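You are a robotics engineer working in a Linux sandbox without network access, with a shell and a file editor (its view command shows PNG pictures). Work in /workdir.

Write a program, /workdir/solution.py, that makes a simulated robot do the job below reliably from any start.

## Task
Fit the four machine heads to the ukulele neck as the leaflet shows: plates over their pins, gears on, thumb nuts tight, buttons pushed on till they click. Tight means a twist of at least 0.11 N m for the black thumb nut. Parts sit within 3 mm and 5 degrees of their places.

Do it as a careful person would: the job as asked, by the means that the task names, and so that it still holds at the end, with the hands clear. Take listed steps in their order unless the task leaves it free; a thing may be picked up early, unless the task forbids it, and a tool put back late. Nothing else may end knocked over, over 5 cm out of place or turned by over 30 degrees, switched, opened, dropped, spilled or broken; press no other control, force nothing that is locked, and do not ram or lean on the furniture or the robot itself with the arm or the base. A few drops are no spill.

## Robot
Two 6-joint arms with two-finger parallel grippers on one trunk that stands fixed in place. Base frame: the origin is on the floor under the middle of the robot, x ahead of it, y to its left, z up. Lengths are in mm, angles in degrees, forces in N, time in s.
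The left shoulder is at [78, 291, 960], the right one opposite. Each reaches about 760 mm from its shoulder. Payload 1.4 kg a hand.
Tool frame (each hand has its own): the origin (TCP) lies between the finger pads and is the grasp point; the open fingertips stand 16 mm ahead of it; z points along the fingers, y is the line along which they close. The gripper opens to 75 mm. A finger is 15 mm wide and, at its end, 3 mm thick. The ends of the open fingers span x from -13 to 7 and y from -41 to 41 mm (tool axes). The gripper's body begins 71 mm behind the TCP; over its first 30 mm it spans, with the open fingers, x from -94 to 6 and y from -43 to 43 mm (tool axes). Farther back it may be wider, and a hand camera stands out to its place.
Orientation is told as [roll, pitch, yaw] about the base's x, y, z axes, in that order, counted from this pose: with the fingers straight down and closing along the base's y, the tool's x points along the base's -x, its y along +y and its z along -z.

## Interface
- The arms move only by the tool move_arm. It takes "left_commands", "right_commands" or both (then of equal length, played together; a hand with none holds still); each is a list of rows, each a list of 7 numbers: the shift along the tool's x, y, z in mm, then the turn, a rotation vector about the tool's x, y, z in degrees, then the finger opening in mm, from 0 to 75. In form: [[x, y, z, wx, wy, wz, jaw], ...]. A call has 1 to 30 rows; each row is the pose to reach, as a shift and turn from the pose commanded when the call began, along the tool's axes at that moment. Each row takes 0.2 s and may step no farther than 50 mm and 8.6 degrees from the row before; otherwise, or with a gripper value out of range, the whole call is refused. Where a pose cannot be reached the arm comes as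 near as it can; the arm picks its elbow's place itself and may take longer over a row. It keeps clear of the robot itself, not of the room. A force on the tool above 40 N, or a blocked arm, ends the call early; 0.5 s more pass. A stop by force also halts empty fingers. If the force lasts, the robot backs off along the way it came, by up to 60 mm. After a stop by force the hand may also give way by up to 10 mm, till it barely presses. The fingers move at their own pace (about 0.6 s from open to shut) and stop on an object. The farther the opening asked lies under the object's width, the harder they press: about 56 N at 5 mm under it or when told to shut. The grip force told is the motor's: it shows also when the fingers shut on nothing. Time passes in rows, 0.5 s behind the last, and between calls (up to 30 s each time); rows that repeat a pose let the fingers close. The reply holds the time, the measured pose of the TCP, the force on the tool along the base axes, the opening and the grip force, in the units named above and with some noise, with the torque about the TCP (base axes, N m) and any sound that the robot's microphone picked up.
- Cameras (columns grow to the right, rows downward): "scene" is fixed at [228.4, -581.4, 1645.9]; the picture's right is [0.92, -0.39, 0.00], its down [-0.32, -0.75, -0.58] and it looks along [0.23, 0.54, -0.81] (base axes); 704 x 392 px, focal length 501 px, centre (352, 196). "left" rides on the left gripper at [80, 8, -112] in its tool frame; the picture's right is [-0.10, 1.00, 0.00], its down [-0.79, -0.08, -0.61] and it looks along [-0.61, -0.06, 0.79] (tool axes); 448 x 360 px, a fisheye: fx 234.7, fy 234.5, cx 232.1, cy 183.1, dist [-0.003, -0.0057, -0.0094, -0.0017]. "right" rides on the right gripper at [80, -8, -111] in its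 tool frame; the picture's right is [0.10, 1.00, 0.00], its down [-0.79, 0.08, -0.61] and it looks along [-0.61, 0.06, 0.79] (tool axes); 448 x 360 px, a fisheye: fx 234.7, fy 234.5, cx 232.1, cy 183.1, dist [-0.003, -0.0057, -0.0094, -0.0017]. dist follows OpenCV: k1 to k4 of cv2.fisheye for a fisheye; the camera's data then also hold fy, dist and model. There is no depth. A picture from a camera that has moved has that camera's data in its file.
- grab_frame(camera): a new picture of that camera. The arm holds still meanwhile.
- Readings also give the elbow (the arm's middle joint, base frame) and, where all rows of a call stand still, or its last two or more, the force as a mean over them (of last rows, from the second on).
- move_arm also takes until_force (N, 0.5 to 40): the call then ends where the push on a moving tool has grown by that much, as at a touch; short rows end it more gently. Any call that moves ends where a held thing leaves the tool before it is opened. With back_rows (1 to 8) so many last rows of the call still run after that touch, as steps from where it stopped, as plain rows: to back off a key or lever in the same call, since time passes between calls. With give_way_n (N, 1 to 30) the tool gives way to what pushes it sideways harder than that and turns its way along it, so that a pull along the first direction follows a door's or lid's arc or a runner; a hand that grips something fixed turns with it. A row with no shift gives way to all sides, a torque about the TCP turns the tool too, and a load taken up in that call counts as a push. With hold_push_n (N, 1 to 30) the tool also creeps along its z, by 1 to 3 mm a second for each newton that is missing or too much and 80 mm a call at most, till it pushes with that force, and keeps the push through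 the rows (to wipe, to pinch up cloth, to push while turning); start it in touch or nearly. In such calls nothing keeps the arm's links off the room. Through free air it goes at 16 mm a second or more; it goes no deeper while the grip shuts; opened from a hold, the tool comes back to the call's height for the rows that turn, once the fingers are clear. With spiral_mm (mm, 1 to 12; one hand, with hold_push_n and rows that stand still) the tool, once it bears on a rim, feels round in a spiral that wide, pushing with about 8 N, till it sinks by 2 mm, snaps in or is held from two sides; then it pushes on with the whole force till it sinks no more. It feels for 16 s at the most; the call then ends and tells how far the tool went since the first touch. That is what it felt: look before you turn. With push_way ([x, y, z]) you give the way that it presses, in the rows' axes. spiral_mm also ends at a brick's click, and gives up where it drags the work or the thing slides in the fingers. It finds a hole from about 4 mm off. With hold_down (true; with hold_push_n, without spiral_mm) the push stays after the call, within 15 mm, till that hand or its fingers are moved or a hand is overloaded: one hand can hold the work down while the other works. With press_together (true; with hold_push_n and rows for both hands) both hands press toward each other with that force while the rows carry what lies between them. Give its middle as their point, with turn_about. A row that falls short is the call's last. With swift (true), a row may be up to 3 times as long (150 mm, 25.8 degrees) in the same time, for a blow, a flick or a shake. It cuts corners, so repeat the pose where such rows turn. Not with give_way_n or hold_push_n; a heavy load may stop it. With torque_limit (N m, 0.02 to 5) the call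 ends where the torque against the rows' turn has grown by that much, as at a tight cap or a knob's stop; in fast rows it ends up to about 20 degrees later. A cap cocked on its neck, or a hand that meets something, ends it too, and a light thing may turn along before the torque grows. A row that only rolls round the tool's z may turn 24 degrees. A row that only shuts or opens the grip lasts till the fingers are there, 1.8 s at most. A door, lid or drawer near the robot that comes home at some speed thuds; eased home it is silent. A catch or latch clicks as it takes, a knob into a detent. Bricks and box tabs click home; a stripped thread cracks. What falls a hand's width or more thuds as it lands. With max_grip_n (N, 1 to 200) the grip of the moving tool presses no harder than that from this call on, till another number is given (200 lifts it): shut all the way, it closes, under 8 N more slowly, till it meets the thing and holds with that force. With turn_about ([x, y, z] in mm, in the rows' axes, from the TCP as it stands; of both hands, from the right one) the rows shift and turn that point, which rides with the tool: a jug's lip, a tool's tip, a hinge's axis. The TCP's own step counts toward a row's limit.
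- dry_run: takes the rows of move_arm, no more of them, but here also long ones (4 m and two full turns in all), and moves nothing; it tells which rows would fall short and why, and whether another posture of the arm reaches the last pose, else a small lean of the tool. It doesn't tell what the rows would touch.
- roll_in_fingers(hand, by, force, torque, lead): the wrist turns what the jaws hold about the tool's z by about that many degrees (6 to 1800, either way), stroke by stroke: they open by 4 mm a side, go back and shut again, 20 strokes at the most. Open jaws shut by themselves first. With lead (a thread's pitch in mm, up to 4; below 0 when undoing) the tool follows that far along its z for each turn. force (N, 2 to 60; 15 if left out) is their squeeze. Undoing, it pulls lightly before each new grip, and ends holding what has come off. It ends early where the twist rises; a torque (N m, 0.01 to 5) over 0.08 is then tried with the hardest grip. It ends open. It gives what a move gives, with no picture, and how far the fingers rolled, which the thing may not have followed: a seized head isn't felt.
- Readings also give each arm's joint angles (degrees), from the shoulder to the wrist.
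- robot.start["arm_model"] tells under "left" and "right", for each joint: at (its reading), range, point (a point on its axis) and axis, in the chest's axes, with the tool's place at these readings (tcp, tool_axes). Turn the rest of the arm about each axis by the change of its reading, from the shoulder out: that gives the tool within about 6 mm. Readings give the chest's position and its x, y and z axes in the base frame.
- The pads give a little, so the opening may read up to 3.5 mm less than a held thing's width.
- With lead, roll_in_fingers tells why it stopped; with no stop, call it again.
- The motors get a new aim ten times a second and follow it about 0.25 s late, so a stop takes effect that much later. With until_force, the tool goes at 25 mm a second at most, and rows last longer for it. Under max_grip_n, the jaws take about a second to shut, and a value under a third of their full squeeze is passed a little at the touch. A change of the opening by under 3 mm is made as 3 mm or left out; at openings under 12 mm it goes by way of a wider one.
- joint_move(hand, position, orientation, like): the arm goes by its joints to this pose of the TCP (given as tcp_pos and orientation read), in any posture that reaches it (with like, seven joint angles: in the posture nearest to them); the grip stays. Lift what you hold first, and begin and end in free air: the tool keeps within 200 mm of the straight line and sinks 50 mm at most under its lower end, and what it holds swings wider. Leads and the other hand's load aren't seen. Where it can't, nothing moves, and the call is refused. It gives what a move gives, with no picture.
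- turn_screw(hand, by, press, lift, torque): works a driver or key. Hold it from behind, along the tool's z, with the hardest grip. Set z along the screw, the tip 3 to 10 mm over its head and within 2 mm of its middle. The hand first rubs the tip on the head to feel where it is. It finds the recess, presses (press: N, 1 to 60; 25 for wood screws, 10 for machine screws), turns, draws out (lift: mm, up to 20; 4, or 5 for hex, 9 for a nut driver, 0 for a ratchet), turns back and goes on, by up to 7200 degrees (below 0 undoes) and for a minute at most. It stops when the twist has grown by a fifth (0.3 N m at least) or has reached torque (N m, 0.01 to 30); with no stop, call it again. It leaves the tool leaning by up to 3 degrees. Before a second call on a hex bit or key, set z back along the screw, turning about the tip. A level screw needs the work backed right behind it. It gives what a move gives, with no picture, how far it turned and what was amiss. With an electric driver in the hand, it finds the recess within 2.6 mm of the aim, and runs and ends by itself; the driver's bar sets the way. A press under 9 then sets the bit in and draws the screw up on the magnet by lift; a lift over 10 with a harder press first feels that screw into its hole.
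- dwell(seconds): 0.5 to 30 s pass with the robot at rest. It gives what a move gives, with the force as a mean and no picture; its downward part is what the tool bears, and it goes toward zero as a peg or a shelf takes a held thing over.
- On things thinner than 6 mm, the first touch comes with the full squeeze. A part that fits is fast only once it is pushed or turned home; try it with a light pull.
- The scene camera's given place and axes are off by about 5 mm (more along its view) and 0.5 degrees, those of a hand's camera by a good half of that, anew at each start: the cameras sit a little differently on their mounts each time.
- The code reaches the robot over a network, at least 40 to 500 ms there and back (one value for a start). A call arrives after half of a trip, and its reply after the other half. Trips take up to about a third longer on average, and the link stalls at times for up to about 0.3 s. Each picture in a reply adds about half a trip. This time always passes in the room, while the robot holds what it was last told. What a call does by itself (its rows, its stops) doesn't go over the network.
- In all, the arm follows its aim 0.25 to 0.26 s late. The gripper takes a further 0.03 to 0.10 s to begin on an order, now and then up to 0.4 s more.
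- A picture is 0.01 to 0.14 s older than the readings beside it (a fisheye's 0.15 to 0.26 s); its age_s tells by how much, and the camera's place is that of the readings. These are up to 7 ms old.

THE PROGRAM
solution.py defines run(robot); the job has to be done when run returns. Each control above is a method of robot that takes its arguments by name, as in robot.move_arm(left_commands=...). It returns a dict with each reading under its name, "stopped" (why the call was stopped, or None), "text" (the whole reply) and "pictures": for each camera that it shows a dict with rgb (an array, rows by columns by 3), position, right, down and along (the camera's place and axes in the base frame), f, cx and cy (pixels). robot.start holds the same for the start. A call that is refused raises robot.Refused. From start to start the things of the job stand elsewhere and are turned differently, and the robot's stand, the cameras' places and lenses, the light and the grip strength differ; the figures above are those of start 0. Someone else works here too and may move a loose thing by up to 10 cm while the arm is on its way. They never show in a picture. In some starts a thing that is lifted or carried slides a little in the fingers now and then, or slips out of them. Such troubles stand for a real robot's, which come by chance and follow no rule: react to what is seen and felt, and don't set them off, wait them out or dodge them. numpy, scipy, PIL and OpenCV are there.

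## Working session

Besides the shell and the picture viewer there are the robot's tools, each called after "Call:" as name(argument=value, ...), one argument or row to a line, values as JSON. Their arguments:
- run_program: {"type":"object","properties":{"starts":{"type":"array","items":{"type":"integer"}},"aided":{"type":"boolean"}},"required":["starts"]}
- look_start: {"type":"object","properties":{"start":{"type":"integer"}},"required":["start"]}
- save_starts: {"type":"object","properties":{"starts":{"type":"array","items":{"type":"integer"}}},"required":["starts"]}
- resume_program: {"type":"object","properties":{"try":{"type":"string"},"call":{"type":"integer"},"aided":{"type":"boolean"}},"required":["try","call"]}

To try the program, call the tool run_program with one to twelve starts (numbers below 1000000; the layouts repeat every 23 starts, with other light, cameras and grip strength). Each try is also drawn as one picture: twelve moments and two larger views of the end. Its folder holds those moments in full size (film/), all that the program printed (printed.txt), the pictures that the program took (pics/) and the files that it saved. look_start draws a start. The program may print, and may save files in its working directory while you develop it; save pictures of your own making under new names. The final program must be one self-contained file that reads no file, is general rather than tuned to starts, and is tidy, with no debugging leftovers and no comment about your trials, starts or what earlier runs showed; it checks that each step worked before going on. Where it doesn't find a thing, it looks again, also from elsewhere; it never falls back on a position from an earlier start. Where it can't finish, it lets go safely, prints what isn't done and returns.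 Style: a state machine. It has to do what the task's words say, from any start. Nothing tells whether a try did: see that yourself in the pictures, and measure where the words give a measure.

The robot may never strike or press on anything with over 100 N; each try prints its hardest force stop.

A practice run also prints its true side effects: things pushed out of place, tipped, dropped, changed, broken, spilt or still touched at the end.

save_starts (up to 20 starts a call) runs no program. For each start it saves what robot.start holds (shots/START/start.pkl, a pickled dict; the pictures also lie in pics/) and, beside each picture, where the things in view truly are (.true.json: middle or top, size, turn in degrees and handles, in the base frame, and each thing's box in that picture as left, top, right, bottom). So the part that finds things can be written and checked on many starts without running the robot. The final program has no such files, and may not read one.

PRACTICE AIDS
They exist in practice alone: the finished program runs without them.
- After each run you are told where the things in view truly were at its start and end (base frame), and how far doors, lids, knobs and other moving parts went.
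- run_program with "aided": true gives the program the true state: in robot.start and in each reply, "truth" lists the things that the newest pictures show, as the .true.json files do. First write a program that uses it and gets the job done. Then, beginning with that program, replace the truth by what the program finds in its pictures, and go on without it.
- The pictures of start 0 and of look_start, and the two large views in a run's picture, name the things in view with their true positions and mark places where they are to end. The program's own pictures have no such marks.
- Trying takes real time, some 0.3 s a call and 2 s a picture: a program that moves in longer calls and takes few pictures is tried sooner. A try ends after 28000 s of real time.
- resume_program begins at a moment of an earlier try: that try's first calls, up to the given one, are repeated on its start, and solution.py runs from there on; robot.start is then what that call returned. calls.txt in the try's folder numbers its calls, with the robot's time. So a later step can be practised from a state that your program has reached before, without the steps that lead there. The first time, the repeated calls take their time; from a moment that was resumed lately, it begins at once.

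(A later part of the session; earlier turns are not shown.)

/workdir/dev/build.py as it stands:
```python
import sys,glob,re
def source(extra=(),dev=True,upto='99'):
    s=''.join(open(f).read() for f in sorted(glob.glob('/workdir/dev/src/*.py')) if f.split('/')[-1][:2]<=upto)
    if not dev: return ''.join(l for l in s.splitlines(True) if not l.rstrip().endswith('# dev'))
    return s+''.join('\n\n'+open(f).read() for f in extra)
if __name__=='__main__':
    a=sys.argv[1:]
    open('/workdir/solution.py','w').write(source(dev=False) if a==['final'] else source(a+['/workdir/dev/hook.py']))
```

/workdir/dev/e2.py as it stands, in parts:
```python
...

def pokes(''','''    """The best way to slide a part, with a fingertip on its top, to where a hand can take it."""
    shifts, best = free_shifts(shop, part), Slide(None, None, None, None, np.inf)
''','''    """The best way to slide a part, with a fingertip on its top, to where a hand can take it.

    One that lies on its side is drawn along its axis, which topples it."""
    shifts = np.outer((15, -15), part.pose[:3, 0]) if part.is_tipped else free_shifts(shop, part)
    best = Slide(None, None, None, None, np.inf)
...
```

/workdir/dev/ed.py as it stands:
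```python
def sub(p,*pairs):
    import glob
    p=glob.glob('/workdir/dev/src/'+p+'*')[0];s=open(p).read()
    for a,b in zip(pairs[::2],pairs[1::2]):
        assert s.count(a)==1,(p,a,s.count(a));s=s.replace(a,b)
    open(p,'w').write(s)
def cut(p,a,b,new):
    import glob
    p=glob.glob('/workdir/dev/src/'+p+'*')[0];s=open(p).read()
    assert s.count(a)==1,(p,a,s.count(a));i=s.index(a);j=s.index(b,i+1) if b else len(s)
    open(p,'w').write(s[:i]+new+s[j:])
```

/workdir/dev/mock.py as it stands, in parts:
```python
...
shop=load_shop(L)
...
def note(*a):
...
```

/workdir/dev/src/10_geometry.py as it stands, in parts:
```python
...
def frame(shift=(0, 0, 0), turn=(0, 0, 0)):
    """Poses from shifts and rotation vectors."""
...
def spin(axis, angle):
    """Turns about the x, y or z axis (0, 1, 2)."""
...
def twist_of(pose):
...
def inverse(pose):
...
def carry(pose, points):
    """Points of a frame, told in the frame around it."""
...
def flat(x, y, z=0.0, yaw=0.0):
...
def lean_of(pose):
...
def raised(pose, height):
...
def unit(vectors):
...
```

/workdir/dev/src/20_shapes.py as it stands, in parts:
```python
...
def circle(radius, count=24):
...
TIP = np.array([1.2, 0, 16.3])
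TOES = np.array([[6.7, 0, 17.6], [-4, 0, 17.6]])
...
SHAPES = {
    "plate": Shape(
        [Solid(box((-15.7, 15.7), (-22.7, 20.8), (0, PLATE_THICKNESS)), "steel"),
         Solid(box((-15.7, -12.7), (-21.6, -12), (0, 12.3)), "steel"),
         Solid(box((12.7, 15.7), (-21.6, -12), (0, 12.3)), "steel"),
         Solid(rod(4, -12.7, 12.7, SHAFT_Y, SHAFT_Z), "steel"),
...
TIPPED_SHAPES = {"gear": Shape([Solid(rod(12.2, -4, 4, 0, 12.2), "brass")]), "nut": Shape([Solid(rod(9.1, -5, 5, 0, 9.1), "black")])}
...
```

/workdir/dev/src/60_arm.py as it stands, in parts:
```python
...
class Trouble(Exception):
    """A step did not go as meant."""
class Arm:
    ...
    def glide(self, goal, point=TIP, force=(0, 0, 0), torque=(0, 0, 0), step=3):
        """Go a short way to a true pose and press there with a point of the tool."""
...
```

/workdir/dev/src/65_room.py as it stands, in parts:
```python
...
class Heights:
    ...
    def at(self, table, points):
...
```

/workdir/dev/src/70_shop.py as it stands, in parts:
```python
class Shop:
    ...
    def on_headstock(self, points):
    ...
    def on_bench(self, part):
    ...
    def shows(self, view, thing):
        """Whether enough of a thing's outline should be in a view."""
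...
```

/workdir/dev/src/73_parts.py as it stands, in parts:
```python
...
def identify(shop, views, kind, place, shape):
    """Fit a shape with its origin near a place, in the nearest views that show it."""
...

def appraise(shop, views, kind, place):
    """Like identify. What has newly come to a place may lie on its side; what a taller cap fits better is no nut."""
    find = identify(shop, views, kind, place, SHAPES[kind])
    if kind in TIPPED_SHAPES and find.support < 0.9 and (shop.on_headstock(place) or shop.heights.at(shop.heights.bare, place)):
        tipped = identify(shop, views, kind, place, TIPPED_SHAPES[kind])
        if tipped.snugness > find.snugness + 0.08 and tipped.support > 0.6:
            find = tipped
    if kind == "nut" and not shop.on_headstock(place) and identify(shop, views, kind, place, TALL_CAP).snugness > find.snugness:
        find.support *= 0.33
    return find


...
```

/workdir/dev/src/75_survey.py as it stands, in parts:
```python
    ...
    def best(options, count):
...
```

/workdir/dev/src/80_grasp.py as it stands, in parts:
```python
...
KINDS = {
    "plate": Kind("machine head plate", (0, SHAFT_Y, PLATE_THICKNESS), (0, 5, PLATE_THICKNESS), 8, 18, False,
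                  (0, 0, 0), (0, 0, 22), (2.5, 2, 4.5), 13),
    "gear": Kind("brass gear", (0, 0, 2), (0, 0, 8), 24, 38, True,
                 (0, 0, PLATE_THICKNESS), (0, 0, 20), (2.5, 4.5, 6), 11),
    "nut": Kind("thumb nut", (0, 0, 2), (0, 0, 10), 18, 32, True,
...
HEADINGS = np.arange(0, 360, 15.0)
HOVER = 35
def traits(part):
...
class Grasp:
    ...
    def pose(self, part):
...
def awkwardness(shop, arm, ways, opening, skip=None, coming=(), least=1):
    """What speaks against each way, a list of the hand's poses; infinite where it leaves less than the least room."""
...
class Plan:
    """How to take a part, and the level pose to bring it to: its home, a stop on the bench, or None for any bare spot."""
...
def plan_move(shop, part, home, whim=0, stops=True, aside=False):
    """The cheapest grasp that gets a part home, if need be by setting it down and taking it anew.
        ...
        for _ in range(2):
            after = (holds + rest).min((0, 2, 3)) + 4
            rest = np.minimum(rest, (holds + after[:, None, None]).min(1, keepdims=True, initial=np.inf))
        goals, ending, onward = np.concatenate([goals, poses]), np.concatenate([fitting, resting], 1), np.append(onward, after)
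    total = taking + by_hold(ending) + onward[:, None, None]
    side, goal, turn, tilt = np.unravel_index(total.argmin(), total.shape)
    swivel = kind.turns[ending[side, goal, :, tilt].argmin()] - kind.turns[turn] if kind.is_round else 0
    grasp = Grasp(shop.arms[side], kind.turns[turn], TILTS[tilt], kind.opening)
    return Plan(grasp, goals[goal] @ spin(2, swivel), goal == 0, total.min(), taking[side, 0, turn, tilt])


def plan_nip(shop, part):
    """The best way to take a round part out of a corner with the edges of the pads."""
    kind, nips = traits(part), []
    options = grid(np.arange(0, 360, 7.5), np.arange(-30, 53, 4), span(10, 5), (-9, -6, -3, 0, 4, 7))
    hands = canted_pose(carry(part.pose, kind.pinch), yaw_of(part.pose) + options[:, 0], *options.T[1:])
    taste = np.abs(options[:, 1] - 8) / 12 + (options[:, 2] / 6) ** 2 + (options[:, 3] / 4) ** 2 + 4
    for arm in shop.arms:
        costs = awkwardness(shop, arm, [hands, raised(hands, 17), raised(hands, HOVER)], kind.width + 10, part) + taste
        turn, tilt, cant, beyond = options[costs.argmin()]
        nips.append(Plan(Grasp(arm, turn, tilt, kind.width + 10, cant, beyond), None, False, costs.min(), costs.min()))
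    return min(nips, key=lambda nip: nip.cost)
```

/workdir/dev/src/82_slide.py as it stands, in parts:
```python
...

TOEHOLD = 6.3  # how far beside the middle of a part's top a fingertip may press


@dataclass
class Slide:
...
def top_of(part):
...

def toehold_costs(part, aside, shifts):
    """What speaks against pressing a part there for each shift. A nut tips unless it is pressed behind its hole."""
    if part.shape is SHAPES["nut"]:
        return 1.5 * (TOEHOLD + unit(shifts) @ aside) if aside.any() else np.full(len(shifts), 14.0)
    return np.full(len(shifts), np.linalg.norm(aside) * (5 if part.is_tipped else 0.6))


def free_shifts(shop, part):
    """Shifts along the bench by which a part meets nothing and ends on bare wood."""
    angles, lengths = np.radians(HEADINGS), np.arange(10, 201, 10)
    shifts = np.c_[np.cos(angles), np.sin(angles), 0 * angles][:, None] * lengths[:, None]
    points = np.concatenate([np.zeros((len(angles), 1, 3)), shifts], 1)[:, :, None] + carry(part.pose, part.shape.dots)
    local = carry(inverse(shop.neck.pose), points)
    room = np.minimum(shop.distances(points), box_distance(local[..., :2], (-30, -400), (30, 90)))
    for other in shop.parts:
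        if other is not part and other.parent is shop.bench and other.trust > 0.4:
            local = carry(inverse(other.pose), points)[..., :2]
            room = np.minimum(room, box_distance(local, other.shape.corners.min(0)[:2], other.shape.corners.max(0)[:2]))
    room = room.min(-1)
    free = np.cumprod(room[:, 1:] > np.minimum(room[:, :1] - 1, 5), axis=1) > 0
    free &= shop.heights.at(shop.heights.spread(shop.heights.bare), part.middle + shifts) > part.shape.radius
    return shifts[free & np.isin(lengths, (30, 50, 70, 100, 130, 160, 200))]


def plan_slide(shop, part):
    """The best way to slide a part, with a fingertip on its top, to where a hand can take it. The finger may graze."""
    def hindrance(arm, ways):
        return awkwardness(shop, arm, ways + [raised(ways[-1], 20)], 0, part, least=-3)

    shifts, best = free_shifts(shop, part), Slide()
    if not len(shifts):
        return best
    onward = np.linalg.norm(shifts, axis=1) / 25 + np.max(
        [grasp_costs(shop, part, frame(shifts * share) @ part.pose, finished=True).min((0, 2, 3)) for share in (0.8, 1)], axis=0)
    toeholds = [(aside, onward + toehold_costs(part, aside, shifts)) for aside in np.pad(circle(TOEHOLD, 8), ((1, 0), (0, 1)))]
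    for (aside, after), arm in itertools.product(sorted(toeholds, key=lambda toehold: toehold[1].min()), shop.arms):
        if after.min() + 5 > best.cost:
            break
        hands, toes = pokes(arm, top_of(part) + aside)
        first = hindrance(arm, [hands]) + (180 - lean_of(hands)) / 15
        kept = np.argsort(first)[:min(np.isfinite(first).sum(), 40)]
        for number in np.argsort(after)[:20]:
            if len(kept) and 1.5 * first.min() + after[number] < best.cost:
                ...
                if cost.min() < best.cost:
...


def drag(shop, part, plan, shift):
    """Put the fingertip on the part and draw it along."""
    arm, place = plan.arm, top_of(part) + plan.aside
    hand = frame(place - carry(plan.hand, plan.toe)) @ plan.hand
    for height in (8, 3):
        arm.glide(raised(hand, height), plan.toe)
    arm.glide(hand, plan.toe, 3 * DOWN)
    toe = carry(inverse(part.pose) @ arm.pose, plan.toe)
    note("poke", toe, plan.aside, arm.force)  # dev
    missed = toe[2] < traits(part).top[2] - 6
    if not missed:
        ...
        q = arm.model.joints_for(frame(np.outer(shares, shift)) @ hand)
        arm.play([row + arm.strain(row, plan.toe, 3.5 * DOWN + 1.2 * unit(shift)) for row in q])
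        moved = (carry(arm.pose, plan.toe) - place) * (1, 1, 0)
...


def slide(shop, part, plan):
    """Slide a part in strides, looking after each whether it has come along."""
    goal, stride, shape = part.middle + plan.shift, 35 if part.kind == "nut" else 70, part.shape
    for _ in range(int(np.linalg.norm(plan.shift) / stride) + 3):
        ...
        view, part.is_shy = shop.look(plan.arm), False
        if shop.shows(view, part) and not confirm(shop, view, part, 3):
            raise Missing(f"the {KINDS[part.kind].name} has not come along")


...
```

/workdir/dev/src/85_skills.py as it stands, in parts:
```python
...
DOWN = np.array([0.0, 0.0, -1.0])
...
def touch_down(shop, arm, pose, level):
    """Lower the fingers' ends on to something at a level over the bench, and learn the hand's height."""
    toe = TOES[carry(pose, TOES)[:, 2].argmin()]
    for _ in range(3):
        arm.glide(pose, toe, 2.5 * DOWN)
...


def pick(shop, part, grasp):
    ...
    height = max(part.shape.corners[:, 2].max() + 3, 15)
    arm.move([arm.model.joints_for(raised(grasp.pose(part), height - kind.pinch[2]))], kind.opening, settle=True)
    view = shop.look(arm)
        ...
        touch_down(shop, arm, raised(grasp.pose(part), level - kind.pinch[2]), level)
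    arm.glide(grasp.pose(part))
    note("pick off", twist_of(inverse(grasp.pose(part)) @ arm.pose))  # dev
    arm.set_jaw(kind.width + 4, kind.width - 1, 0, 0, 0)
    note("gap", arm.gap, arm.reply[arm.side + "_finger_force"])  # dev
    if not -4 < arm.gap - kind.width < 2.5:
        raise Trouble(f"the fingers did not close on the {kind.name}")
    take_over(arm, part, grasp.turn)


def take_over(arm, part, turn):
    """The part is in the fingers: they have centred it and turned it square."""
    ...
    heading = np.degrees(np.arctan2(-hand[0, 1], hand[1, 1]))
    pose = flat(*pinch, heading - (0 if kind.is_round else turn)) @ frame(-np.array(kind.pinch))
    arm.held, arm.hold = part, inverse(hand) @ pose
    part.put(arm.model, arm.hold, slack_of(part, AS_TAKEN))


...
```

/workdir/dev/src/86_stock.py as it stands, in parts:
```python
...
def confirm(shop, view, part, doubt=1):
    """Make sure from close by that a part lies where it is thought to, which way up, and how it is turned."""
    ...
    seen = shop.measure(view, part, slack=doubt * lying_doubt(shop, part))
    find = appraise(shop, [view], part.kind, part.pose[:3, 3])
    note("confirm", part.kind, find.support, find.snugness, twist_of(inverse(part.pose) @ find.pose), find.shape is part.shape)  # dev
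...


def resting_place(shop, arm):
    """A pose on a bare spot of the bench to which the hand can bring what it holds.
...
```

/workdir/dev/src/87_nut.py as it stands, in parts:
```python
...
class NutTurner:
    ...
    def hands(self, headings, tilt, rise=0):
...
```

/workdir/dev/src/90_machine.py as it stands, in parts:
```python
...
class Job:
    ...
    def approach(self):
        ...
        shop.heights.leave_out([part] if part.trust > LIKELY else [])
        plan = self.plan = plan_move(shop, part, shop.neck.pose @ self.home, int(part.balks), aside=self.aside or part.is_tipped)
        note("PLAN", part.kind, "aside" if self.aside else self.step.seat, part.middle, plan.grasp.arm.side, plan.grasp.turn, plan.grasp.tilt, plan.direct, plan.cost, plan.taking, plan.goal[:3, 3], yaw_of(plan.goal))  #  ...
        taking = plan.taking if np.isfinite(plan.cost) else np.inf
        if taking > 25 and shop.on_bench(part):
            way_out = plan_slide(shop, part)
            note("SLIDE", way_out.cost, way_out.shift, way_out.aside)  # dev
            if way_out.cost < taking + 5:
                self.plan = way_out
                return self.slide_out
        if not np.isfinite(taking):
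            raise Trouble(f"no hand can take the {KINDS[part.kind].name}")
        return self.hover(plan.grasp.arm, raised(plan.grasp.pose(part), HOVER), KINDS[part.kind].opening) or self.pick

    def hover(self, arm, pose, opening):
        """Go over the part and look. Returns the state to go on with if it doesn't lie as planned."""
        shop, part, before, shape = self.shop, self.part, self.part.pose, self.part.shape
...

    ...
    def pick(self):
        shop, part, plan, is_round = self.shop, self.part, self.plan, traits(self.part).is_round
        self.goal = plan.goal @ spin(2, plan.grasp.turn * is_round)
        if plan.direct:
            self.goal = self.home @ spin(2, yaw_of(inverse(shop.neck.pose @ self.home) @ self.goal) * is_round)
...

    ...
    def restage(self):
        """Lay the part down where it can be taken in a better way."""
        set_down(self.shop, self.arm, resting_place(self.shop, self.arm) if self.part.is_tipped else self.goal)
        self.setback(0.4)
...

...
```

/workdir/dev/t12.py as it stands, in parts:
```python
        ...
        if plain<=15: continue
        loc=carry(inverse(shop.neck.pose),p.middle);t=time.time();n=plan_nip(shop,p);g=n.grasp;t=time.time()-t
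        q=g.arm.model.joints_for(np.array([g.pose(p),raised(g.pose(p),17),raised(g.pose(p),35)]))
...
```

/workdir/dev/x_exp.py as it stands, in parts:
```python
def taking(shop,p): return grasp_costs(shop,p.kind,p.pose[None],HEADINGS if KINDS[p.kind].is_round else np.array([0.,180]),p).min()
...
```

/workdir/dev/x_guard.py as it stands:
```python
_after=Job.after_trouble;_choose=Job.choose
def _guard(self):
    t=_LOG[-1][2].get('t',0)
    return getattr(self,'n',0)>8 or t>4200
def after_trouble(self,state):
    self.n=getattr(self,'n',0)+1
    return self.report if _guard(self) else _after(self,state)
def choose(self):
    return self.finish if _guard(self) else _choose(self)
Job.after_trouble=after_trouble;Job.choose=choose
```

View /workdir/shots/20/pics/000_scene.png

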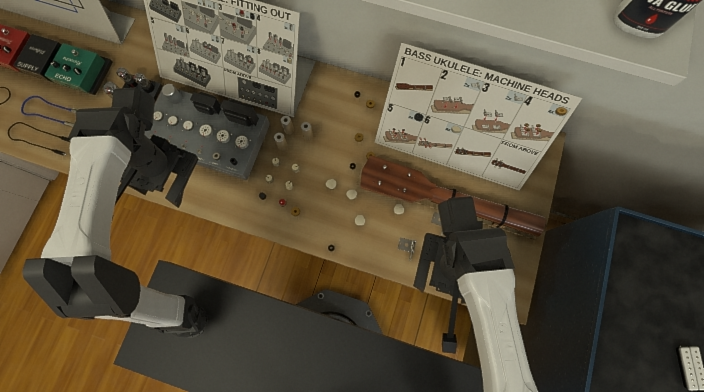

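```bash
cd /workdir && cp -r dev/src bak/src_pre_nip && cat > /tmp/e1.py <<'EOF'
import sys;sys.path.insert(0,'/workdir/dev')
from ed import *
# ---- nip
cut('90','''        plan = self.plan = plan_move(shop, part, shop.neck.pose @ self.home, int''','''    def hover(self''','''        plan = self.plan = plan_move(shop, part, shop.neck.pose @ self.home, int(part.balks), aside=self.aside or part.is_tipped)
        if plan.taking > 18 and shop.on_bench(part) and traits(part).is_round:
            plan = self.plan = min(plan, plan_nip(shop, part, int(part.balks)), key=lambda plan: plan.taking)
        note("PLAN", part.kind, "aside" if self.aside else self.step.seat, part.middle, plan.grasp.arm.side, plan.grasp.turn, plan.grasp.tilt, plan.direct, plan.cost, plan.taking, "nip" if plan.goal is None else plan.goal[:3, 3], plan.grasp.cant, plan.grasp.beyond)  # dev
        if plan.taking > 25 and shop.on_bench(part):
            way_out = plan_slide(shop, part)
            note("SLIDE", way_out.cost, way_out.shift, way_out.aside)  # dev
            if way_out.cost < plan.taking + 5:
                self.plan = way_out
                return self.slide_out
        if not np.isfinite(plan.taking):
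            raise Trouble(f"no hand can take the {KINDS[part.kind].name}")
        return self.hover(plan.grasp.arm, raised(plan.grasp.pose(part), HOVER), plan.grasp.opening) or self.pick

''')
sub('90','''        self.goal = plan.goal @ spin(2, plan.grasp.turn * is_round)
''','''        self.goal = None if plan.goal is None or part.is_tipped else plan.goal @ spin(2, plan.grasp.turn * is_round)
''','resting_place(self.shop, self.arm) if self.part.is_tipped else self.goal)','resting_place(self.shop, self.arm) if self.goal is None else self.goal)')
sub('80','''    return Plan(grasp, goals[goal] @ spin(2, swivel), goal == 0, total.min(), taking[side, 0, turn, tilt])
''','''    return Plan(grasp, goals[goal] @ spin(2, swivel), goal == 0, total.min(), taking[side, 0, turn, tilt] if np.isfinite(total.min()) else np.inf)
''','def plan_nip(shop, part):','def plan_nip(shop, part, whim):',
'''(options[:, 3] / 4) ** 2 + 4
''','''(options[:, 3] / 4) ** 2 + 4
    taste += whim * shop.random.uniform(0, 1, len(taste))
''')
sub('85','''    toe = TOES[carry(pose, TOES)[:, 2].argmin()]
''','''    toe = TOES[carry(pose, TOES)[:, 2].argmin()] - (0, (arm.gap / 2 + 2) * np.clip(10 * pose[2, 1], -1, 1), 0)
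''','height - kind.pinch[2]))], kind.opening, settle=True)','height - kind.pinch[2]))], grasp.opening, settle=True)',
'''    arm.glide(grasp.pose(part))
    note("pick off", twist_of(inverse(grasp.pose(part)) @ arm.pose))  # dev
''','''    arm.glide(grasp.pose(part))
    note("pick off", twist_of(inverse(grasp.pose(part)) @ arm.pose))  # dev
    if grasp.beyond and np.linalg.norm(carry(arm.pose, TIP) - carry(grasp.pose(part), TIP)) > 3.5:
        raise Trouble(f"the fingers do not get round the {kind.name}")
''','take_over(arm, part, grasp.turn)','take_over(arm, part, grasp)','def take_over(arm, part, turn):','def take_over(arm, part, grasp):',
'''    pose = flat(*pinch, heading - (0 if kind.is_round else turn)) @ frame(-np.array(kind.pinch))
''','''    pose = flat(*pinch, heading) @ spin(0, grasp.cant) @ spin(2, 0 if kind.is_round else -grasp.turn) @ frame(-np.array(kind.pinch))
''')
# ---- rake
sub('82','''TOEHOLD = 6.3  # how far beside the middle of a part's top a fingertip may press


''','''
''')
cut('82','def toehold_costs','def free_shifts','''def toeholds(part, shifts):
    """Where a fingertip may press, told from the middle of a part's top, and what speaks against it for each shift.

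    A nut does not follow a fingertip on its top: it is raked by its far rim."""
    if part.shape is SHAPES["nut"]:
        ways = np.pad(circle(1, len(HEADINGS)), ((0, 0), (0, 1)))
        return [(2 * DOWN - 12 * way, np.where(unit(shifts) @ way > 0.99, 10, np.inf)) for way in ways]
    asides = np.pad(circle(6.3, 8), ((1, 0), (0, 1)))
    return [(aside, np.linalg.norm(aside) * (5 if part.is_tipped else 0.6)) for aside in asides]


''')
sub('82','''where a hand can take it. The finger may graze."""
    def hindrance(arm, ways):
        return awkwardness(shop, arm, ways + [raised(ways[-1], 20)], 0, part, least=-3)
''','''where a hand can take it."""
    def hindrance(arm, ways):
        return awkwardness(shop, arm, ways + [raised(ways[-1], 22)], 0, part, least=-1)
''','''    toeholds = [(aside, onward + toehold_costs(part, aside, shifts)) for aside in np.pad(circle(TOEHOLD, 8), ((1, 0), (0, 1)))]
    for (aside, after), arm in itertools.product(sorted(toeholds, key=lambda toehold: toehold[1].min()), shop.arms):
        if after.min() + 5 > best.cost:
''','''    options = sorted(((aside, onward + cost) for aside, cost in toeholds(part, shifts)), key=lambda option: option[1].min())
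    for (aside, after), arm in itertools.product(options, shop.arms):
        if not after.min() + 5 < best.cost:
''','''        first = hindrance(arm, [hands]) + (180 - lean_of(hands)) / 15
''','''        slant = 10 * np.abs(hands[:, :2, 2] - 0.8 * unit(aside[:2])).sum(1) if aside[2] else (180 - lean_of(hands)) / 15
        first = hindrance(arm, [hands]) + slant
''','''    arm.glide(hand, plan.toe, 3 * DOWN)
''','''    arm.glide(hand, plan.toe, 0.85 * press)
''','''    arm, place = plan.arm, top_of(part) + plan.aside
''','''    arm, place, press = plan.arm, top_of(part) + plan.aside, (2 if plan.aside[2] else 3.5) * DOWN
''','missed = toe[2] < traits(part).top[2] - 6','missed = toe[2] < traits(part).top[2] - 6 and not plan.aside[2]',
'3.5 * DOWN + 1.2 * unit(shift))','press + 1.2 * unit(shift))',
'''35 if part.kind == "nut" else 70''','''30 if part.kind == "nut" else 70''',
'''        if shop.shows(view, part) and not confirm(shop, view, part, 3):
''','''        if (plan.aside[2] or shop.shows(view, part)) and not confirm(shop, view, part, 3):
''')
# ---- which way up
sub('73','''def appraise(shop, views, kind, place):
    """Like identify. What has newly come to a place may lie on its side; what a taller cap fits better is no nut."""
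    find = identify(shop, views, kind, place, SHAPES[kind])
    if kind in TIPPED_SHAPES and find.support < 0.9 and (shop.on_headstock(place) or shop.heights.at(shop.heights.bare, place)):
        tipped = identify(shop, views, kind, place, TIPPED_SHAPES[kind])
        if tipped.snugness > find.snugness + 0.08 and tipped.support > 0.6:
''','''def appraise(shop, views, kind, place, was_tipped=False):
    """Like identify. What has newly come to a place may lie on its side; what a taller cap fits better is no nut."""
    find = identify(shop, views, kind, place, SHAPES[kind])
    is_new = shop.on_headstock(place) or shop.heights.at(shop.heights.bare, place)
    if was_tipped or kind in TIPPED_SHAPES and find.support < 0.9 and is_new:
        tipped = identify(shop, views, kind, place, TIPPED_SHAPES[kind])
        if tipped.snugness > find.snugness + (-0.08 if was_tipped else 0.08) and tipped.support > 0.6:
''')
sub('86','find = appraise(shop, [view], part.kind, part.pose[:3, 3])','find = appraise(shop, [view], part.kind, part.pose[:3, 3], part.is_tipped)')
EOF
python3 /tmp/e1.py && python3 dev/build.py && sed -i 's/plan_nip(shop,p)/plan_nip(shop,p,0)/' dev/t12.py && mkdir -p out/mock && (time (printf '20\n0\n5\n12\n' | xargs -P2 -I{} sh -c 'python3 dev/mock.py {} > out/mock/{}.txt 2>&1')) 2>&1 | grep real; for l in 20 0 5 12; do cat out/mock/$l.txt; echo; done
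```

```text
real	1m52.175s
LAYOUT 20
buttonaside [470 -82] l-15via:21/8 | gearaside [595  36] l26via:14/14 | plate0 [ 348 -245] r15:8/3 | plate1 [ 380 -338] r10:6/2 | plate2 [ 370 -132] r10via:20/2 | plate2 [372 -66] l30:12/4 | plate3 [ 463 -196] r35via:23/5 | plate3 [342 126] r20:9/3 | gear0 [381 189] l25:8/4 | gear1 [638  86] l35:12/4 | gear2 [471 177] l35:12/4 | gear3 [744  86] l-30:inf/inf | SLIDE 20.0 [-68.  18.   0.] [0. 0. 0.] | gear3 [677 104] l40:15/5 | nut0 [315  61] r15:6/3 | S nut1 [ 399 -192] r10:5/2 | S nut2 [551  77] l30:9/5 | S nut3 [763 132] l-30:inf/inf | SLIDE 28.0 [-70.   0.   0.] [12. -0. -2.] | nut3 [703 132] l45:11/6 | S button0 [411  11] r10:5/2 | button1 [321  -9] r10:5/2 | button2 [483 118] l40:11/5 | button3 [473  53] l25via:21/4 | button3 [321  -9] r35:9/4 | All four machine heads are fitted.
sim 2174 cpu 63

LAYOUT 0
buttonaside [465  74] r40via:19/6 | plateaside [454  -1] r35via:22/5 | gearaside [ 593 -110] r22via:17/17 | nutaside [597  26] l-30:inf/inf | SLIDE inf None None | approach: no hand can take the thumb nut
nutaside [597  26] l-30:inf/inf | SLIDE inf None None | approach: no hand can take the thumb nut
plate0 [412 -91] l20:10/4 | plate1 [ 390 -167] r20:8/3 | plate2 [ 458 -233] r20via:20/3 | plate2 [ 393 -114] l20:9/3 | plate3 [342 -30] r10via:21/2 | plate3 [348 -36] l30:12/4 | gear0 [422 146] l15:6/3 | gear1 [312  37] r20:8/3 | gear2 [667 248] l35:12/5 | gear3 [ 459 -147] r35:12/4 | nut0 [600 203] l20:6/3 | S nut1 [564 142] l20:8/4 | S nut2 [507 121] l40:11/6 | S search: no thumb nut is to be seen
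search: no thumb nut is to be seen
search: no thumb nut is to be seen
button0 [470 194] l10:5/2 | button1 [371  42] r10:5/2 | button2 [411  87] l35:10/5 | Not done: thumb nut 4, tuning button 4
sim 1700 cpu 49

LAYOUT 5
nutaside [609 -59] r26via:23/23 | plate0 [ 406 -199] r20:9/3 | plate1 [ 397 -131] r10:7/2 | plate2 [ 356 -350] r5via:21/2 | plate2 [ 393 -132] l30:12/4 | plate3 [ 464 -277] r35via:24/5 | plate3 [ 435 -279] r25:10/4 | gear0 [534 184] l25:8/4 | gear1 [316 -79] r15:6/3 | gear2 [435  83] r35:12/4 | gear3 [ 341 -221] r25:10/4 | nut0 [462 132] l20:7/3 | S nut1 [ 462 -156] r15:5/3 | S nut2 [600 138] l30:8/4 | S nut3 [551 244] l46via:12/12 | nut3 [429 177] r35:9/4 | S button0 [402 -55] r10:5/2 | button1 [334   8] r10:5/2 | button2 [404 130] l10via:20/2 | button2 [366 -57] l45:11/5 | button3 [437  16] l35via:23/5 | button3 [327 -15] r40:10/5 | All four machine heads are fitted.
sim 2143 cpu 46

LAYOUT 12
buttonaside [422  27] l45via:20/7 | plateaside [402 -32] l40via:21/5 | nutaside [539 -72] r10via:16/16 | plate0 [ 336 -275] r10:6/2 | plate1 [ 341 -209] r10:6/2 | plate2 [ 363 -114] r20:9/3 | plate3 [ 420 -370] r45via:23/6 | plate3 [ 375 -168] r10:7/3 | gear0 [527 152] l10:6/2 | gear1 [ 260 -133] r10:5/2 | gear2 [448  76] l25:10/4 | gear3 [665 144] l35:12/5 | nut0 [515  90] l10:5/2 | S nut1 [263  74] r10:5/2 | S nut2 [621 138] l30:8/4 | S nut3 [378 -42] r10:5/3 | S button0 [326 -45] l10:5/2 | button1 [395  75] r10:5/3 | button2 [294  12] r35:9/4 | button3 [290 130] l-5via:18/3 | button3 [294 -12] r25:7/4 | All four machine heads are fitted.
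sim 2061 cpu 48
```

```bash
cd /workdir && python3 dev/build.py dev/x_guard.py && cp -r dev/src bak/src_031 && (nohup sh -c "seq 1 22 | grep -v -x -e 5 -e 12 -e 20 | nice -n 19 xargs -P1 -I{} sh -c 'python3 dev/mock.py {} > out/mock/{}.txt 2>&1'" >/dev/null 2>&1 &)
```

```text
(no output)
```

Call:
run_program(
  starts=[28,35,43,54],
  aided=true,
)

```text
start 28: the program ran to its end; ended at 2772 s after 920 calls; force stops 0; side effects: none; picture: runs/031_start28/film.png
truly, at the start (base frame, mm): machine head middle [402.0, -129.0, 746.0], turned -80.0 degrees; brass gear middle [442.0, 82.0, 744.0], turned 167.0 degrees; machine head middle [412.0, -198.0, 746.0], turned -98.0 degrees; brass gear middle [542.0, 181.0, 744.0], turned 44.0 degrees; machine head middle [470.0, -276.0, 746.0], turned -74.0 degrees; brass gear middle [323.0, -77.0, 744.0], turned -177.0 degrees; machine head middle [362.0, -348.0, 746.0], turned -106.0 degrees; brass gear middle [345.0, -219.0, 744.0], turned 4.0 degrees; black thumb nut middle [558.0, 242.0, 745.0], turned -59.0 degrees; tuning button middle [411.0, 130.0, 744.0], turned -89.0 degrees; black thumb nut middle [469.0, 130.0, 745.0], turned 45.0 degrees; tuning button middle [443.0, 16.0, 744.0], turned -102.0 degrees; black thumb nut middle [613.0, -60.0, 745.0], turned -105.0 degrees; tuning button middle [342.0, 9.0, 744.0], turned -117.0 degrees; black thumb nut middle [608.0, 138.0, 745.0], turned 107.0 degrees; tuning button middle [407.0, -53.0, 744.0], turned -89.0 degrees
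truly, at the end (base frame, mm): machine head middle [511.0, -76.0, 796.0], turned -90.0 degrees; brass gear middle [522.0, -6.0, 797.0], turned 92.0 degrees; machine head middle [580.0, -5.0, 796.0], turned 90.0 degrees; brass gear middle [568.0, -6.0, 797.0], turned -76.0 degrees; machine head middle [580.0, -73.0, 797.0], turned 88.0 degrees; brass gear middle [568.0, -74.0, 797.0], turned -144.0 degrees; machine head middle [511.0, -8.0, 796.0], turned -89.0 degrees; brass gear middle [522.0, -75.0, 797.0], turned 77.0 degrees; black thumb nut middle [568.0, -6.0, 806.0], turned -124.0 degrees; tuning button middle [612.0, 11.0, 797.0], turned 90.0 degrees; black thumb nut middle [522.0, -74.0, 806.0], turned -46.0 degrees; tuning button middle [443.0, 16.0, 744.0], turned -102.0 degrees; tuning button middle [479.0, -91.0, 797.0], turned -90.0 degrees; black thumb nut middle [522.0, -6.0, 806.0], turned 62.0 degrees; tuning button middle [479.0, -24.0, 797.0], turned -89.0 degrees; fuse cap middle [402.0, 288.0, 749.0], turned -90.0 degrees
pick: the fingers did not close on the thumb nut
put_on: the thumb nut misses its post
approach: no hand can take the thumb nut
approach: no hand can take the thumb nut
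approach: no hand can take the thumb nut
approach: no hand can take the thumb nut
approach: no hand can take the thumb nut
approach: no hand can take the thumb nut
Not done: thumb nut 4, tuning button 4
cpu 267

start 35: the program ran to its end; ended at 2501 s after 871 calls; force stops 0; side effects: none; picture: runs/031_start35/film.png
truly, at the start (base frame, mm): machine head middle [416.0, -32.0, 746.0], turned -86.0 degrees; brass gear middle [461.0, 77.0, 744.0], turned -16.0 degrees; machine head middle [354.0, -208.0, 746.0], turned -97.0 degrees; brass gear middle [541.0, 152.0, 744.0], turned 9.0 degrees; machine head middle [351.0, -272.0, 746.0], turned -91.0 degrees; brass gear middle [273.0, -131.0, 744.0], turned -163.0 degrees; machine head middle [436.0, -367.0, 746.0], turned -90.0 degrees; brass gear middle [679.0, 145.0, 744.0], turned -61.0 degrees; tuning button middle [303.0, 129.0, 744.0], turned -81.0 degrees; black thumb nut middle [275.0, 72.0, 745.0], turned 83.0 degrees; tuning button middle [407.0, 75.0, 744.0], turned -88.0 degrees; black thumb nut middle [635.0, 139.0, 745.0], turned -90.0 degrees; tuning button middle [435.0, 27.0, 744.0], turned -88.0 degrees; black thumb nut middle [528.0, 90.0, 745.0], turned 149.0 degrees; tuning button middle [339.0, -45.0, 744.0], turned -75.0 degrees; fuse cap middle [352.0, 288.0, 749.0], turned -90.0 degrees
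truly, at the end (base frame, mm): machine head middle [530.0, -6.0, 796.0], turned 89.0 degrees; brass gear middle [518.0, -6.0, 797.0], turned -21.0 degrees; machine head middle [460.0, -7.0, 796.0], turned -90.0 degrees; brass gear middle [472.0, -6.0, 797.0], turned -69.0 degrees; machine head middle [460.0, -76.0, 796.0], turned -90.0 degrees; brass gear middle [472.0, -75.0, 797.0], turned -164.0 degrees; machine head middle [530.0, -73.0, 796.0], turned 90.0 degrees; brass gear middle [518.0, -74.0, 797.0], turned -122.0 degrees; black thumb nut middle [518.0, -74.0, 806.0], turned 131.0 degrees; tuning button middle [562.0, -57.0, 797.0], turned 90.0 degrees; black thumb nut middle [472.0, -6.0, 806.0], turned 11.0 degrees; tuning button middle [429.0, -92.0, 797.0], turned -90.0 degrees; black thumb nut middle [518.0, -6.0, 806.0], turned 145.0 degrees; tuning button middle [562.0, 9.0, 797.0], turned 89.0 degrees; black thumb nut middle [472.0, -74.0, 806.0], turned 84.0 degrees; tuning button middle [428.0, -23.0, 797.0], turned -90.0 degrees
All four machine heads are fitted.
cpu 179

start 43: the program ran to its end; ended at 2749 s after 939 calls; force stops 0; side effects: none; picture: runs/031_start43/film.png
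truly, at the start (base frame, mm): machine head middle [384.0, -126.0, 746.0], turned -86.0 degrees; brass gear middle [390.0, 188.0, 744.0], turned -108.0 degrees; machine head middle [478.0, -191.0, 746.0], turned -94.0 degrees; brass gear middle [758.0, 90.0, 744.0], turned -164.0 degrees; machine head middle [365.0, -240.0, 746.0], turned -86.0 degrees; brass gear middle [649.0, 90.0, 744.0], turned 59.0 degrees; machine head middle [398.0, -333.0, 746.0], turned -64.0 degrees; brass gear middle [605.0, 42.0, 744.0], turned -174.0 degrees; black thumb nut middle [561.0, 81.0, 745.0], turned -10.0 degrees; tuning button middle [494.0, 121.0, 744.0], turned -108.0 degrees; black thumb nut middle [326.0, 64.0, 745.0], turned -3.0 degrees; tuning button middle [484.0, 57.0, 744.0], turned -124.0 degrees; black thumb nut middle [413.0, -187.0, 745.0], turned -139.0 degrees; tuning button middle [422.0, 15.0, 744.0], turned -71.0 degrees; black thumb nut middle [775.0, 136.0, 745.0], turned 170.0 degrees; tuning button middle [483.0, -77.0, 744.0], turned -70.0 degrees
truly, at the end (base frame, mm): machine head middle [580.0, -5.0, 796.0], turned 90.0 degrees; brass gear middle [522.0, -6.0, 797.0], turned 133.0 degrees; machine head middle [580.0, -73.0, 797.0], turned 89.0 degrees; brass gear middle [568.0, -74.0, 797.0], turned 143.0 degrees; machine head middle [510.0, -76.0, 796.0], turned -90.0 degrees; brass gear middle [522.0, -74.0, 797.0], turned -3.0 degrees; machine head middle [510.0, -8.0, 796.0], turned -90.0 degrees; brass gear middle [568.0, -6.0, 797.0], turned 44.0 degrees; black thumb nut middle [568.0, -6.0, 806.0], turned -34.0 degrees; tuning button middle [478.0, -24.0, 797.0], turned -90.0 degrees; black thumb nut middle [522.0, -74.0, 806.0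], turned 45.0 degrees; tuning button middle [484.0, 57.0, 744.0], turned -124.0 degrees; black thumb nut middle [522.0, -6.0, 806.0], turned -99.0 degrees; tuning button middle [611.0, 10.0, 797.0], turned 90.0 degrees; black thumb nut middle [816.0, 94.0, 745.0], turned 165.0 degrees; tuning button middle [478.0, -91.0, 797.0], turned -90.0 degrees
bring: the part has shifted too far in the fingers
slide_out: the brass gear has not come along
pick: the fingers did not close on the brass gear
approach: no hand can take the thumb nut
approach: no hand can take the thumb nut
approach: no hand can take the thumb nut
approach: no hand can take the thumb nut
approach: no hand can take the thumb nut
Not done: thumb nut 4, tuning button 4
cpu 300

start 54: the program ran to its end; ended at 2814 s after 963 calls; force stops 0; side effects: none; picture: runs/031_start54/film.png
truly, at the start (base frame, mm): machine head middle [303.0, -122.0, 746.0], turned -88.0 degrees; brass gear middle [379.0, -52.0, 744.0], turned 172.0 degrees; machine head middle [329.0, -190.0, 746.0], turned -107.0 degrees; brass gear middle [324.0, 88.0, 744.0], turned 101.0 degrees; machine head middle [312.0, -277.0, 746.0], turned -97.0 degrees; brass gear middle [394.0, -198.0, 744.0], turned 110.0 degrees; machine head middle [374.0, -419.0, 746.0], turned -86.0 degrees; brass gear middle [380.0, 70.0, 744.0], turned 141.0 degrees; tuning button middle [273.0, 142.0, 744.0], turned -78.0 degrees; black thumb nut middle [334.0, 40.0, 745.0], turned 66.0 degrees; tuning button middle [272.0, 80.0, 744.0], turned -120.0 degrees; black thumb nut middle [336.0, 147.0, 745.0], turned 107.0 degrees; tuning button middle [365.0, -111.0, 744.0], turned -82.0 degrees; black thumb nut middle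 [227.0, 36.0, 745.0], turned 84.0 degrees; tuning button middle [261.0, -63.0, 744.0], turned -93.0 degrees; lamp jewel middle [302.0, 230.0, 751.0], turned -90.0 degrees
truly, at the end (base frame, mm): machine head middle [410.0, -75.0, 796.0], turned -91.0 degrees; brass gear middle [468.0, -6.0, 797.0], turned 51.0 degrees; machine head middle [410.0, -7.0, 796.0], turned -91.0 degrees; brass gear middle [422.0, -74.0, 797.0], turned 131.0 degrees; machine head middle [479.0, -5.0, 796.0], turned 90.0 degrees; brass gear middle [468.0, -74.0, 797.0], turned 32.0 degrees; machine head middle [480.0, -73.0, 796.0], turned 90.0 degrees; brass gear middle [422.0, -6.0, 797.0], turned 109.0 degrees; black thumb nut middle [468.0, -74.0, 806.0], turned -32.0 degrees; tuning button middle [378.0, -23.0, 797.0], turned -91.0 degrees; black thumb nut middle [422.0, -74.0, 806.0], turned 38.0 degrees; tuning button middle [511.0, 11.0, 797.0], turned 90.0 degrees; black thumb nut middle [422.0, -6.0, 806.0], turned 90.0 degrees; tuning button middle [378.0, -90.0, 797.0], turned -91.0 degrees; black thumb nut middle [468.0, -6.0, 806.0], turned 129.0 degrees; tuning button middle [512.0, -57.0, 797.0], turned 90.0 degrees
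check: the brass gear is not in its place
All four machine heads are fitted.
cpu 173
```

```bash
cd /workdir; cat dev/n.sh dev/nuthist.py dev/w.py dev/pics.py; grep -n -E "PLAN|TROUBLE|SLIDE|FOUND|poke|slid" runs/031_start28/notes.txt | cut -c1-220
```

```text
#!/bin/bash
# n.sh RUN from to [exclude-pattern]
awk -v a=$2 -v b=$3 '{n=substr($1,2)+0; if(n>=a&&n<=b) print}' /workdir/runs/$1/notes.txt | grep -vE "${4:-zzzz}" | sed -E 's/ t=[0-9]+\]/]/; s/ +/ /g' | cut -c1-150
"python3 dev/nuthist.py RUN from to name-part -> true places of things near the headstock by call"
from lib import *
d=glob.glob(f'/workdir/runs/{sys.argv[1]}*')[0];a,b=int(sys.argv[2]),int(sys.argv[3]);start,log=pickle.load(open(d+'/log.pkl','rb'));last=None
for n,l in enumerate(log,1):
    if a<=n<=b and l[2].get('truth'):
        T=[(t['centre'],t['size'],t['yaw']) for t in l[2]['truth'] if sys.argv[4] in t['name'] and (t['centre'][2]>760 or len(sys.argv)>5)]
        if T!=last: print(n,*[f"{np.round(c).astype(int).tolist()}{np.round(s).astype(int).tolist()}{y:.0f}".replace(' ','') for c,s,y in T])
        last=T
"python3 dev/w.py RUN:call:kind[:half][:e] ... draws the sighting (or with e the expected pose)"
from lib import *
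ims=[]
for a in sys.argv[1:]:
    run,call,kind,*rest=a.split(':');half=int(rest[0]) if rest and rest[0] else None
    cs=[c for c in cases('*'+run) if (c['kind']==kind or kind=='shaft' and c['shaft'])]
    c=min(cs,key=lambda c:abs(c['call']-int(call)))
    shape=NECK if kind=='neck' else (TIPPED_SHAPES if c.get('tipped') else LYING_SHAPES if c['where']=='bench' else SEATED_SHAPES if c['where']=='neck' else LIFTED_SHAPES).get(kind,SHAPES.get(kind))
    t=case_tracker(c,shape)
    ims.append(label(show(t,c['expected' if 'e' in rest else 'pose'],380,half,'n' not in rest),f"{run} {c['call']} {kind} {c['where']} {c['support']:.2f}"))
sheet(ims,4)
"python3 dev/pics.py RUN half call ... -> crops round the fingertips"
from lib import *
d=glob.glob(f'/workdir/runs/{sys.argv[1]}*')[0];h=int(sys.argv[2]);start,log=pickle.load(open(d+'/log.pkl','rb'))
files=sorted((f for f in glob.glob(d+'/pics/*.png') if '/000_' not in f),key=lambda f:int(f.split('/')[-1].split('_')[0]))
calls=[n for n,l in enumerate(log,1) if l[0]=='grab_frame'];ims=[]
for a in sys.argv[3:]:
    k=min(range(len(calls)),key=lambda i:abs(calls[i]-int(a)));im=cv2.imread(files[k])[...,::-1]
    ims.append(label(overlay(im,np.array([[232,168.]]),300 if h<150 else 375,False,h),str(calls[k])))
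sheet(ims,5 if h<150 else 4)
30:[56 t=158] PLAN nut aside [608.12 -60.14 740.27] right 7.5 26.0 False 22.89 22.89 nip 10.0 4.0
39:[73 t=237] FOUND ('nut', 0.93, 607.0, -57.0)
42:[73 t=237] PLAN nut aside [606.81 -57.29 742.26] right 0.0 26.0 False 24.6 24.6 nip 10.0 7.0
49:[81 t=268] TROUBLE the fingers did not close on the thumb nut
58:[97 t=313] FOUND
62:[105 t=342] FOUND ('nut', 1.0, 591.0, -46.0)
65:[105 t=342] PLAN nut aside [590.59 -46.23 750.09] left 0.0 -30.0 True inf inf [561.55 -72.25 800.89] 0 0
66:[105 t=342] SLIDE 109.21 [  0. 130.   0.] [4.45 4.45 0.  ]
67:[105 t=342] STATE slide_out
76:[122 t=408] FOUND ('nut', 0.67, 596.0, -56.0)
79:[122 t=408] PLAN plate 0 [ 356.02 -351.7   747.71] right 0.0 20.0 True 8.57 3.13 [515.13  -4.82 791.46] 0 0
115:[146 t=466] PLAN plate 1 [ 395.38 -130.73  748.63] right 0.0 10.0 True 9.45 5.05 [514.18 -75.35 792.34] 0 0
145:[167 t=519] PLAN plate 2 [ 404.84 -199.98  748.22] right 0.0 10.0 False 23.19 5.23 [347.16  92.74 742.07] 0 0
162:[182 t=561] PLAN plate 2 [345.18  80.35 747.81] left 180.0 30.0 True 11.66 3.97 [559.82  -7.03 791.6 ] 0 0
199:[209 t=631] PLAN plate 3 [ 464.21 -277.15  748.14] right 0.0 35.0 False 24.58 5.31 [ 431.05 -246.1   741.99] 0 0
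216:[225 t=681] PLAN plate 3 [ 431.84 -257.8   748.82] right 180.0 25.0 True 10.77 4.37 [560.87 -74.19 792.61] 0 0
250:[251 t=742] PLAN gear 0 [433.2   81.93 746.94] left 0.0 25.0 True 7.89 3.55 [514.66  -5.22 794.8 ] 0 0
281:[272 t=799] PLAN gear 1 [ 339.03 -221.4   746.19] right 0.0 15.0 True 6.41 2.72 [515.41 -73.39 794.14] 0 0
312:[293 t=854] PLAN gear 2 [532.64 183.87 745.98] left 45.0 35.0 True 11.97 4.38 [560.84  -5.17 793.94] 0 0
357:[321 t=929] PLAN gear 3 [314.82 -79.91 746.11] right 45.0 30.0 True 10.11 3.97 [561.32 -73.01 794.08] 0 0
396:[341 t=981] PLAN nut 0 [461.55 131.24 747.23] left 0.0 20.0 True 6.44 3.13 [514.86  -5.41 802.17] 0 0
504:[403 t=1163] TROUBLE the thumb nut misses its post
512:[411 t=1187] PLAN nut 0 [598.3  140.68 747.37] left 345.0 20.0 True 6.93 3.67 [514.96  -5.5  802.38] 0 0
747:[520 t=1508] PLAN nut 1 [385.86  -1.79 747.61] right 75.0 15.0 True 5.51 2.79 [515.35 -73.32 802.69] 0 0
917:[601 t=1754] PLAN nut 2 [548.55 244.7  747.48] left 352.5 46.0 False 15.75 15.75 nip 10.0 -3.0
934:[617 t=1806] PLAN nut 2 [428.25 177.05 747.37] left 0.0 30.0 True 8.03 3.97 [560.7   -4.92 802.54] 0 0
1185:[728 t=2120] PLAN nut 3 [595.97 -55.87 751.04] left 0.0 -30.0 True inf inf [561.08 -72.77 802.1 ] 0 0
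1186:[728 t=2120] SLIDE inf None None
1187:[728 t=2120] TROUBLE no hand can take the thumb nut
1208:[743 t=2178] FOUND ('nut', 1.0, 592.0, -53.0)
1211:[743 t=2178] PLAN nut 3 [592.18 -52.81 746.97] left 0.0 -30.0 True inf inf [561.1  -72.79 802.14] 0 0
1212:[743 t=2178] SLIDE inf None None
1213:[743 t=2178] TROUBLE no hand can take the thumb nut
1238:[756 t=2229] FOUND
1244:[764 t=2255] FOUND ('nut', 0.88, 591.0, -52.0) ('nut', 0.57, 559.0, -204.0)
1247:[764 t=2255] PLAN nut 3 [591.04 -51.78 747.03] left 0.0 -30.0 True inf inf [561.03 -72.87 802.21] 0 0
1248:[764 t=2255] SLIDE inf None None
1249:[764 t=2255] TROUBLE no hand can take the thumb nut
1274:[777 t=2310] FOUND ('nut', 0.71, 591.0, -53.0)
1277:[777 t=2310] PLAN nut 3 [591.4  -52.84 747.06] left 0.0 -30.0 True inf inf [560.99 -72.9  802.24] 0 0
1278:[777 t=2310] SLIDE inf None None
1279:[777 t=2310] TROUBLE no hand can take the thumb nut
1301:[792 t=2368] FOUND ('nut', 0.71, 589.0, -61.0)
1304:[792 t=2368] PLAN nut 3 [ 559.27 -203.63  747.03] left 0.0 -30.0 True inf inf [560.97 -72.92 802.22] 0 0
1305:[792 t=2368] SLIDE inf None None
1306:[792 t=2368] TROUBLE no hand can take the thumb nut
1327:[805 t=2427] FOUND
1334:[815 t=2462] FOUND
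1337:[815 t=2462] PLAN nut 3 [588.66 -61.11 747.08] left 0.0 -30.0 True inf inf [560.9  -72.96 802.27] 0 0
1338:[815 t=2462] SLIDE inf None None
1339:[815 t=2462] TROUBLE no hand can take the thumb nut
1360:[829 t=2520] FOUND ('nut', 0.85, 592.0, -54.0)
1363:[829 t=2520] PLAN button 0 [399.39 -54.63 746.45] right 0.0 10.0 True 4.65 2.3 [472.4  -23.97 794.05] 0 0
1402:[854 t=2588] PLAN button 1 [334.01   7.14 746.5 ] right 0.0 10.0 True 4.6 2.3 [471.34 -90.05 794.07] 0 0
1439:[878 t=2651] PLAN button 2 [402.17 130.72 746.6 ] left 0.0 10.0 False 19.82 2.3 [411.   129.   742.15] 0 0
1455:[893 t=2695] PLAN button 2 [409.81 129.76 746.68] left 180.0 40.0 True 10.7 4.85 [604.91  12.41 794.37] 0 0
```

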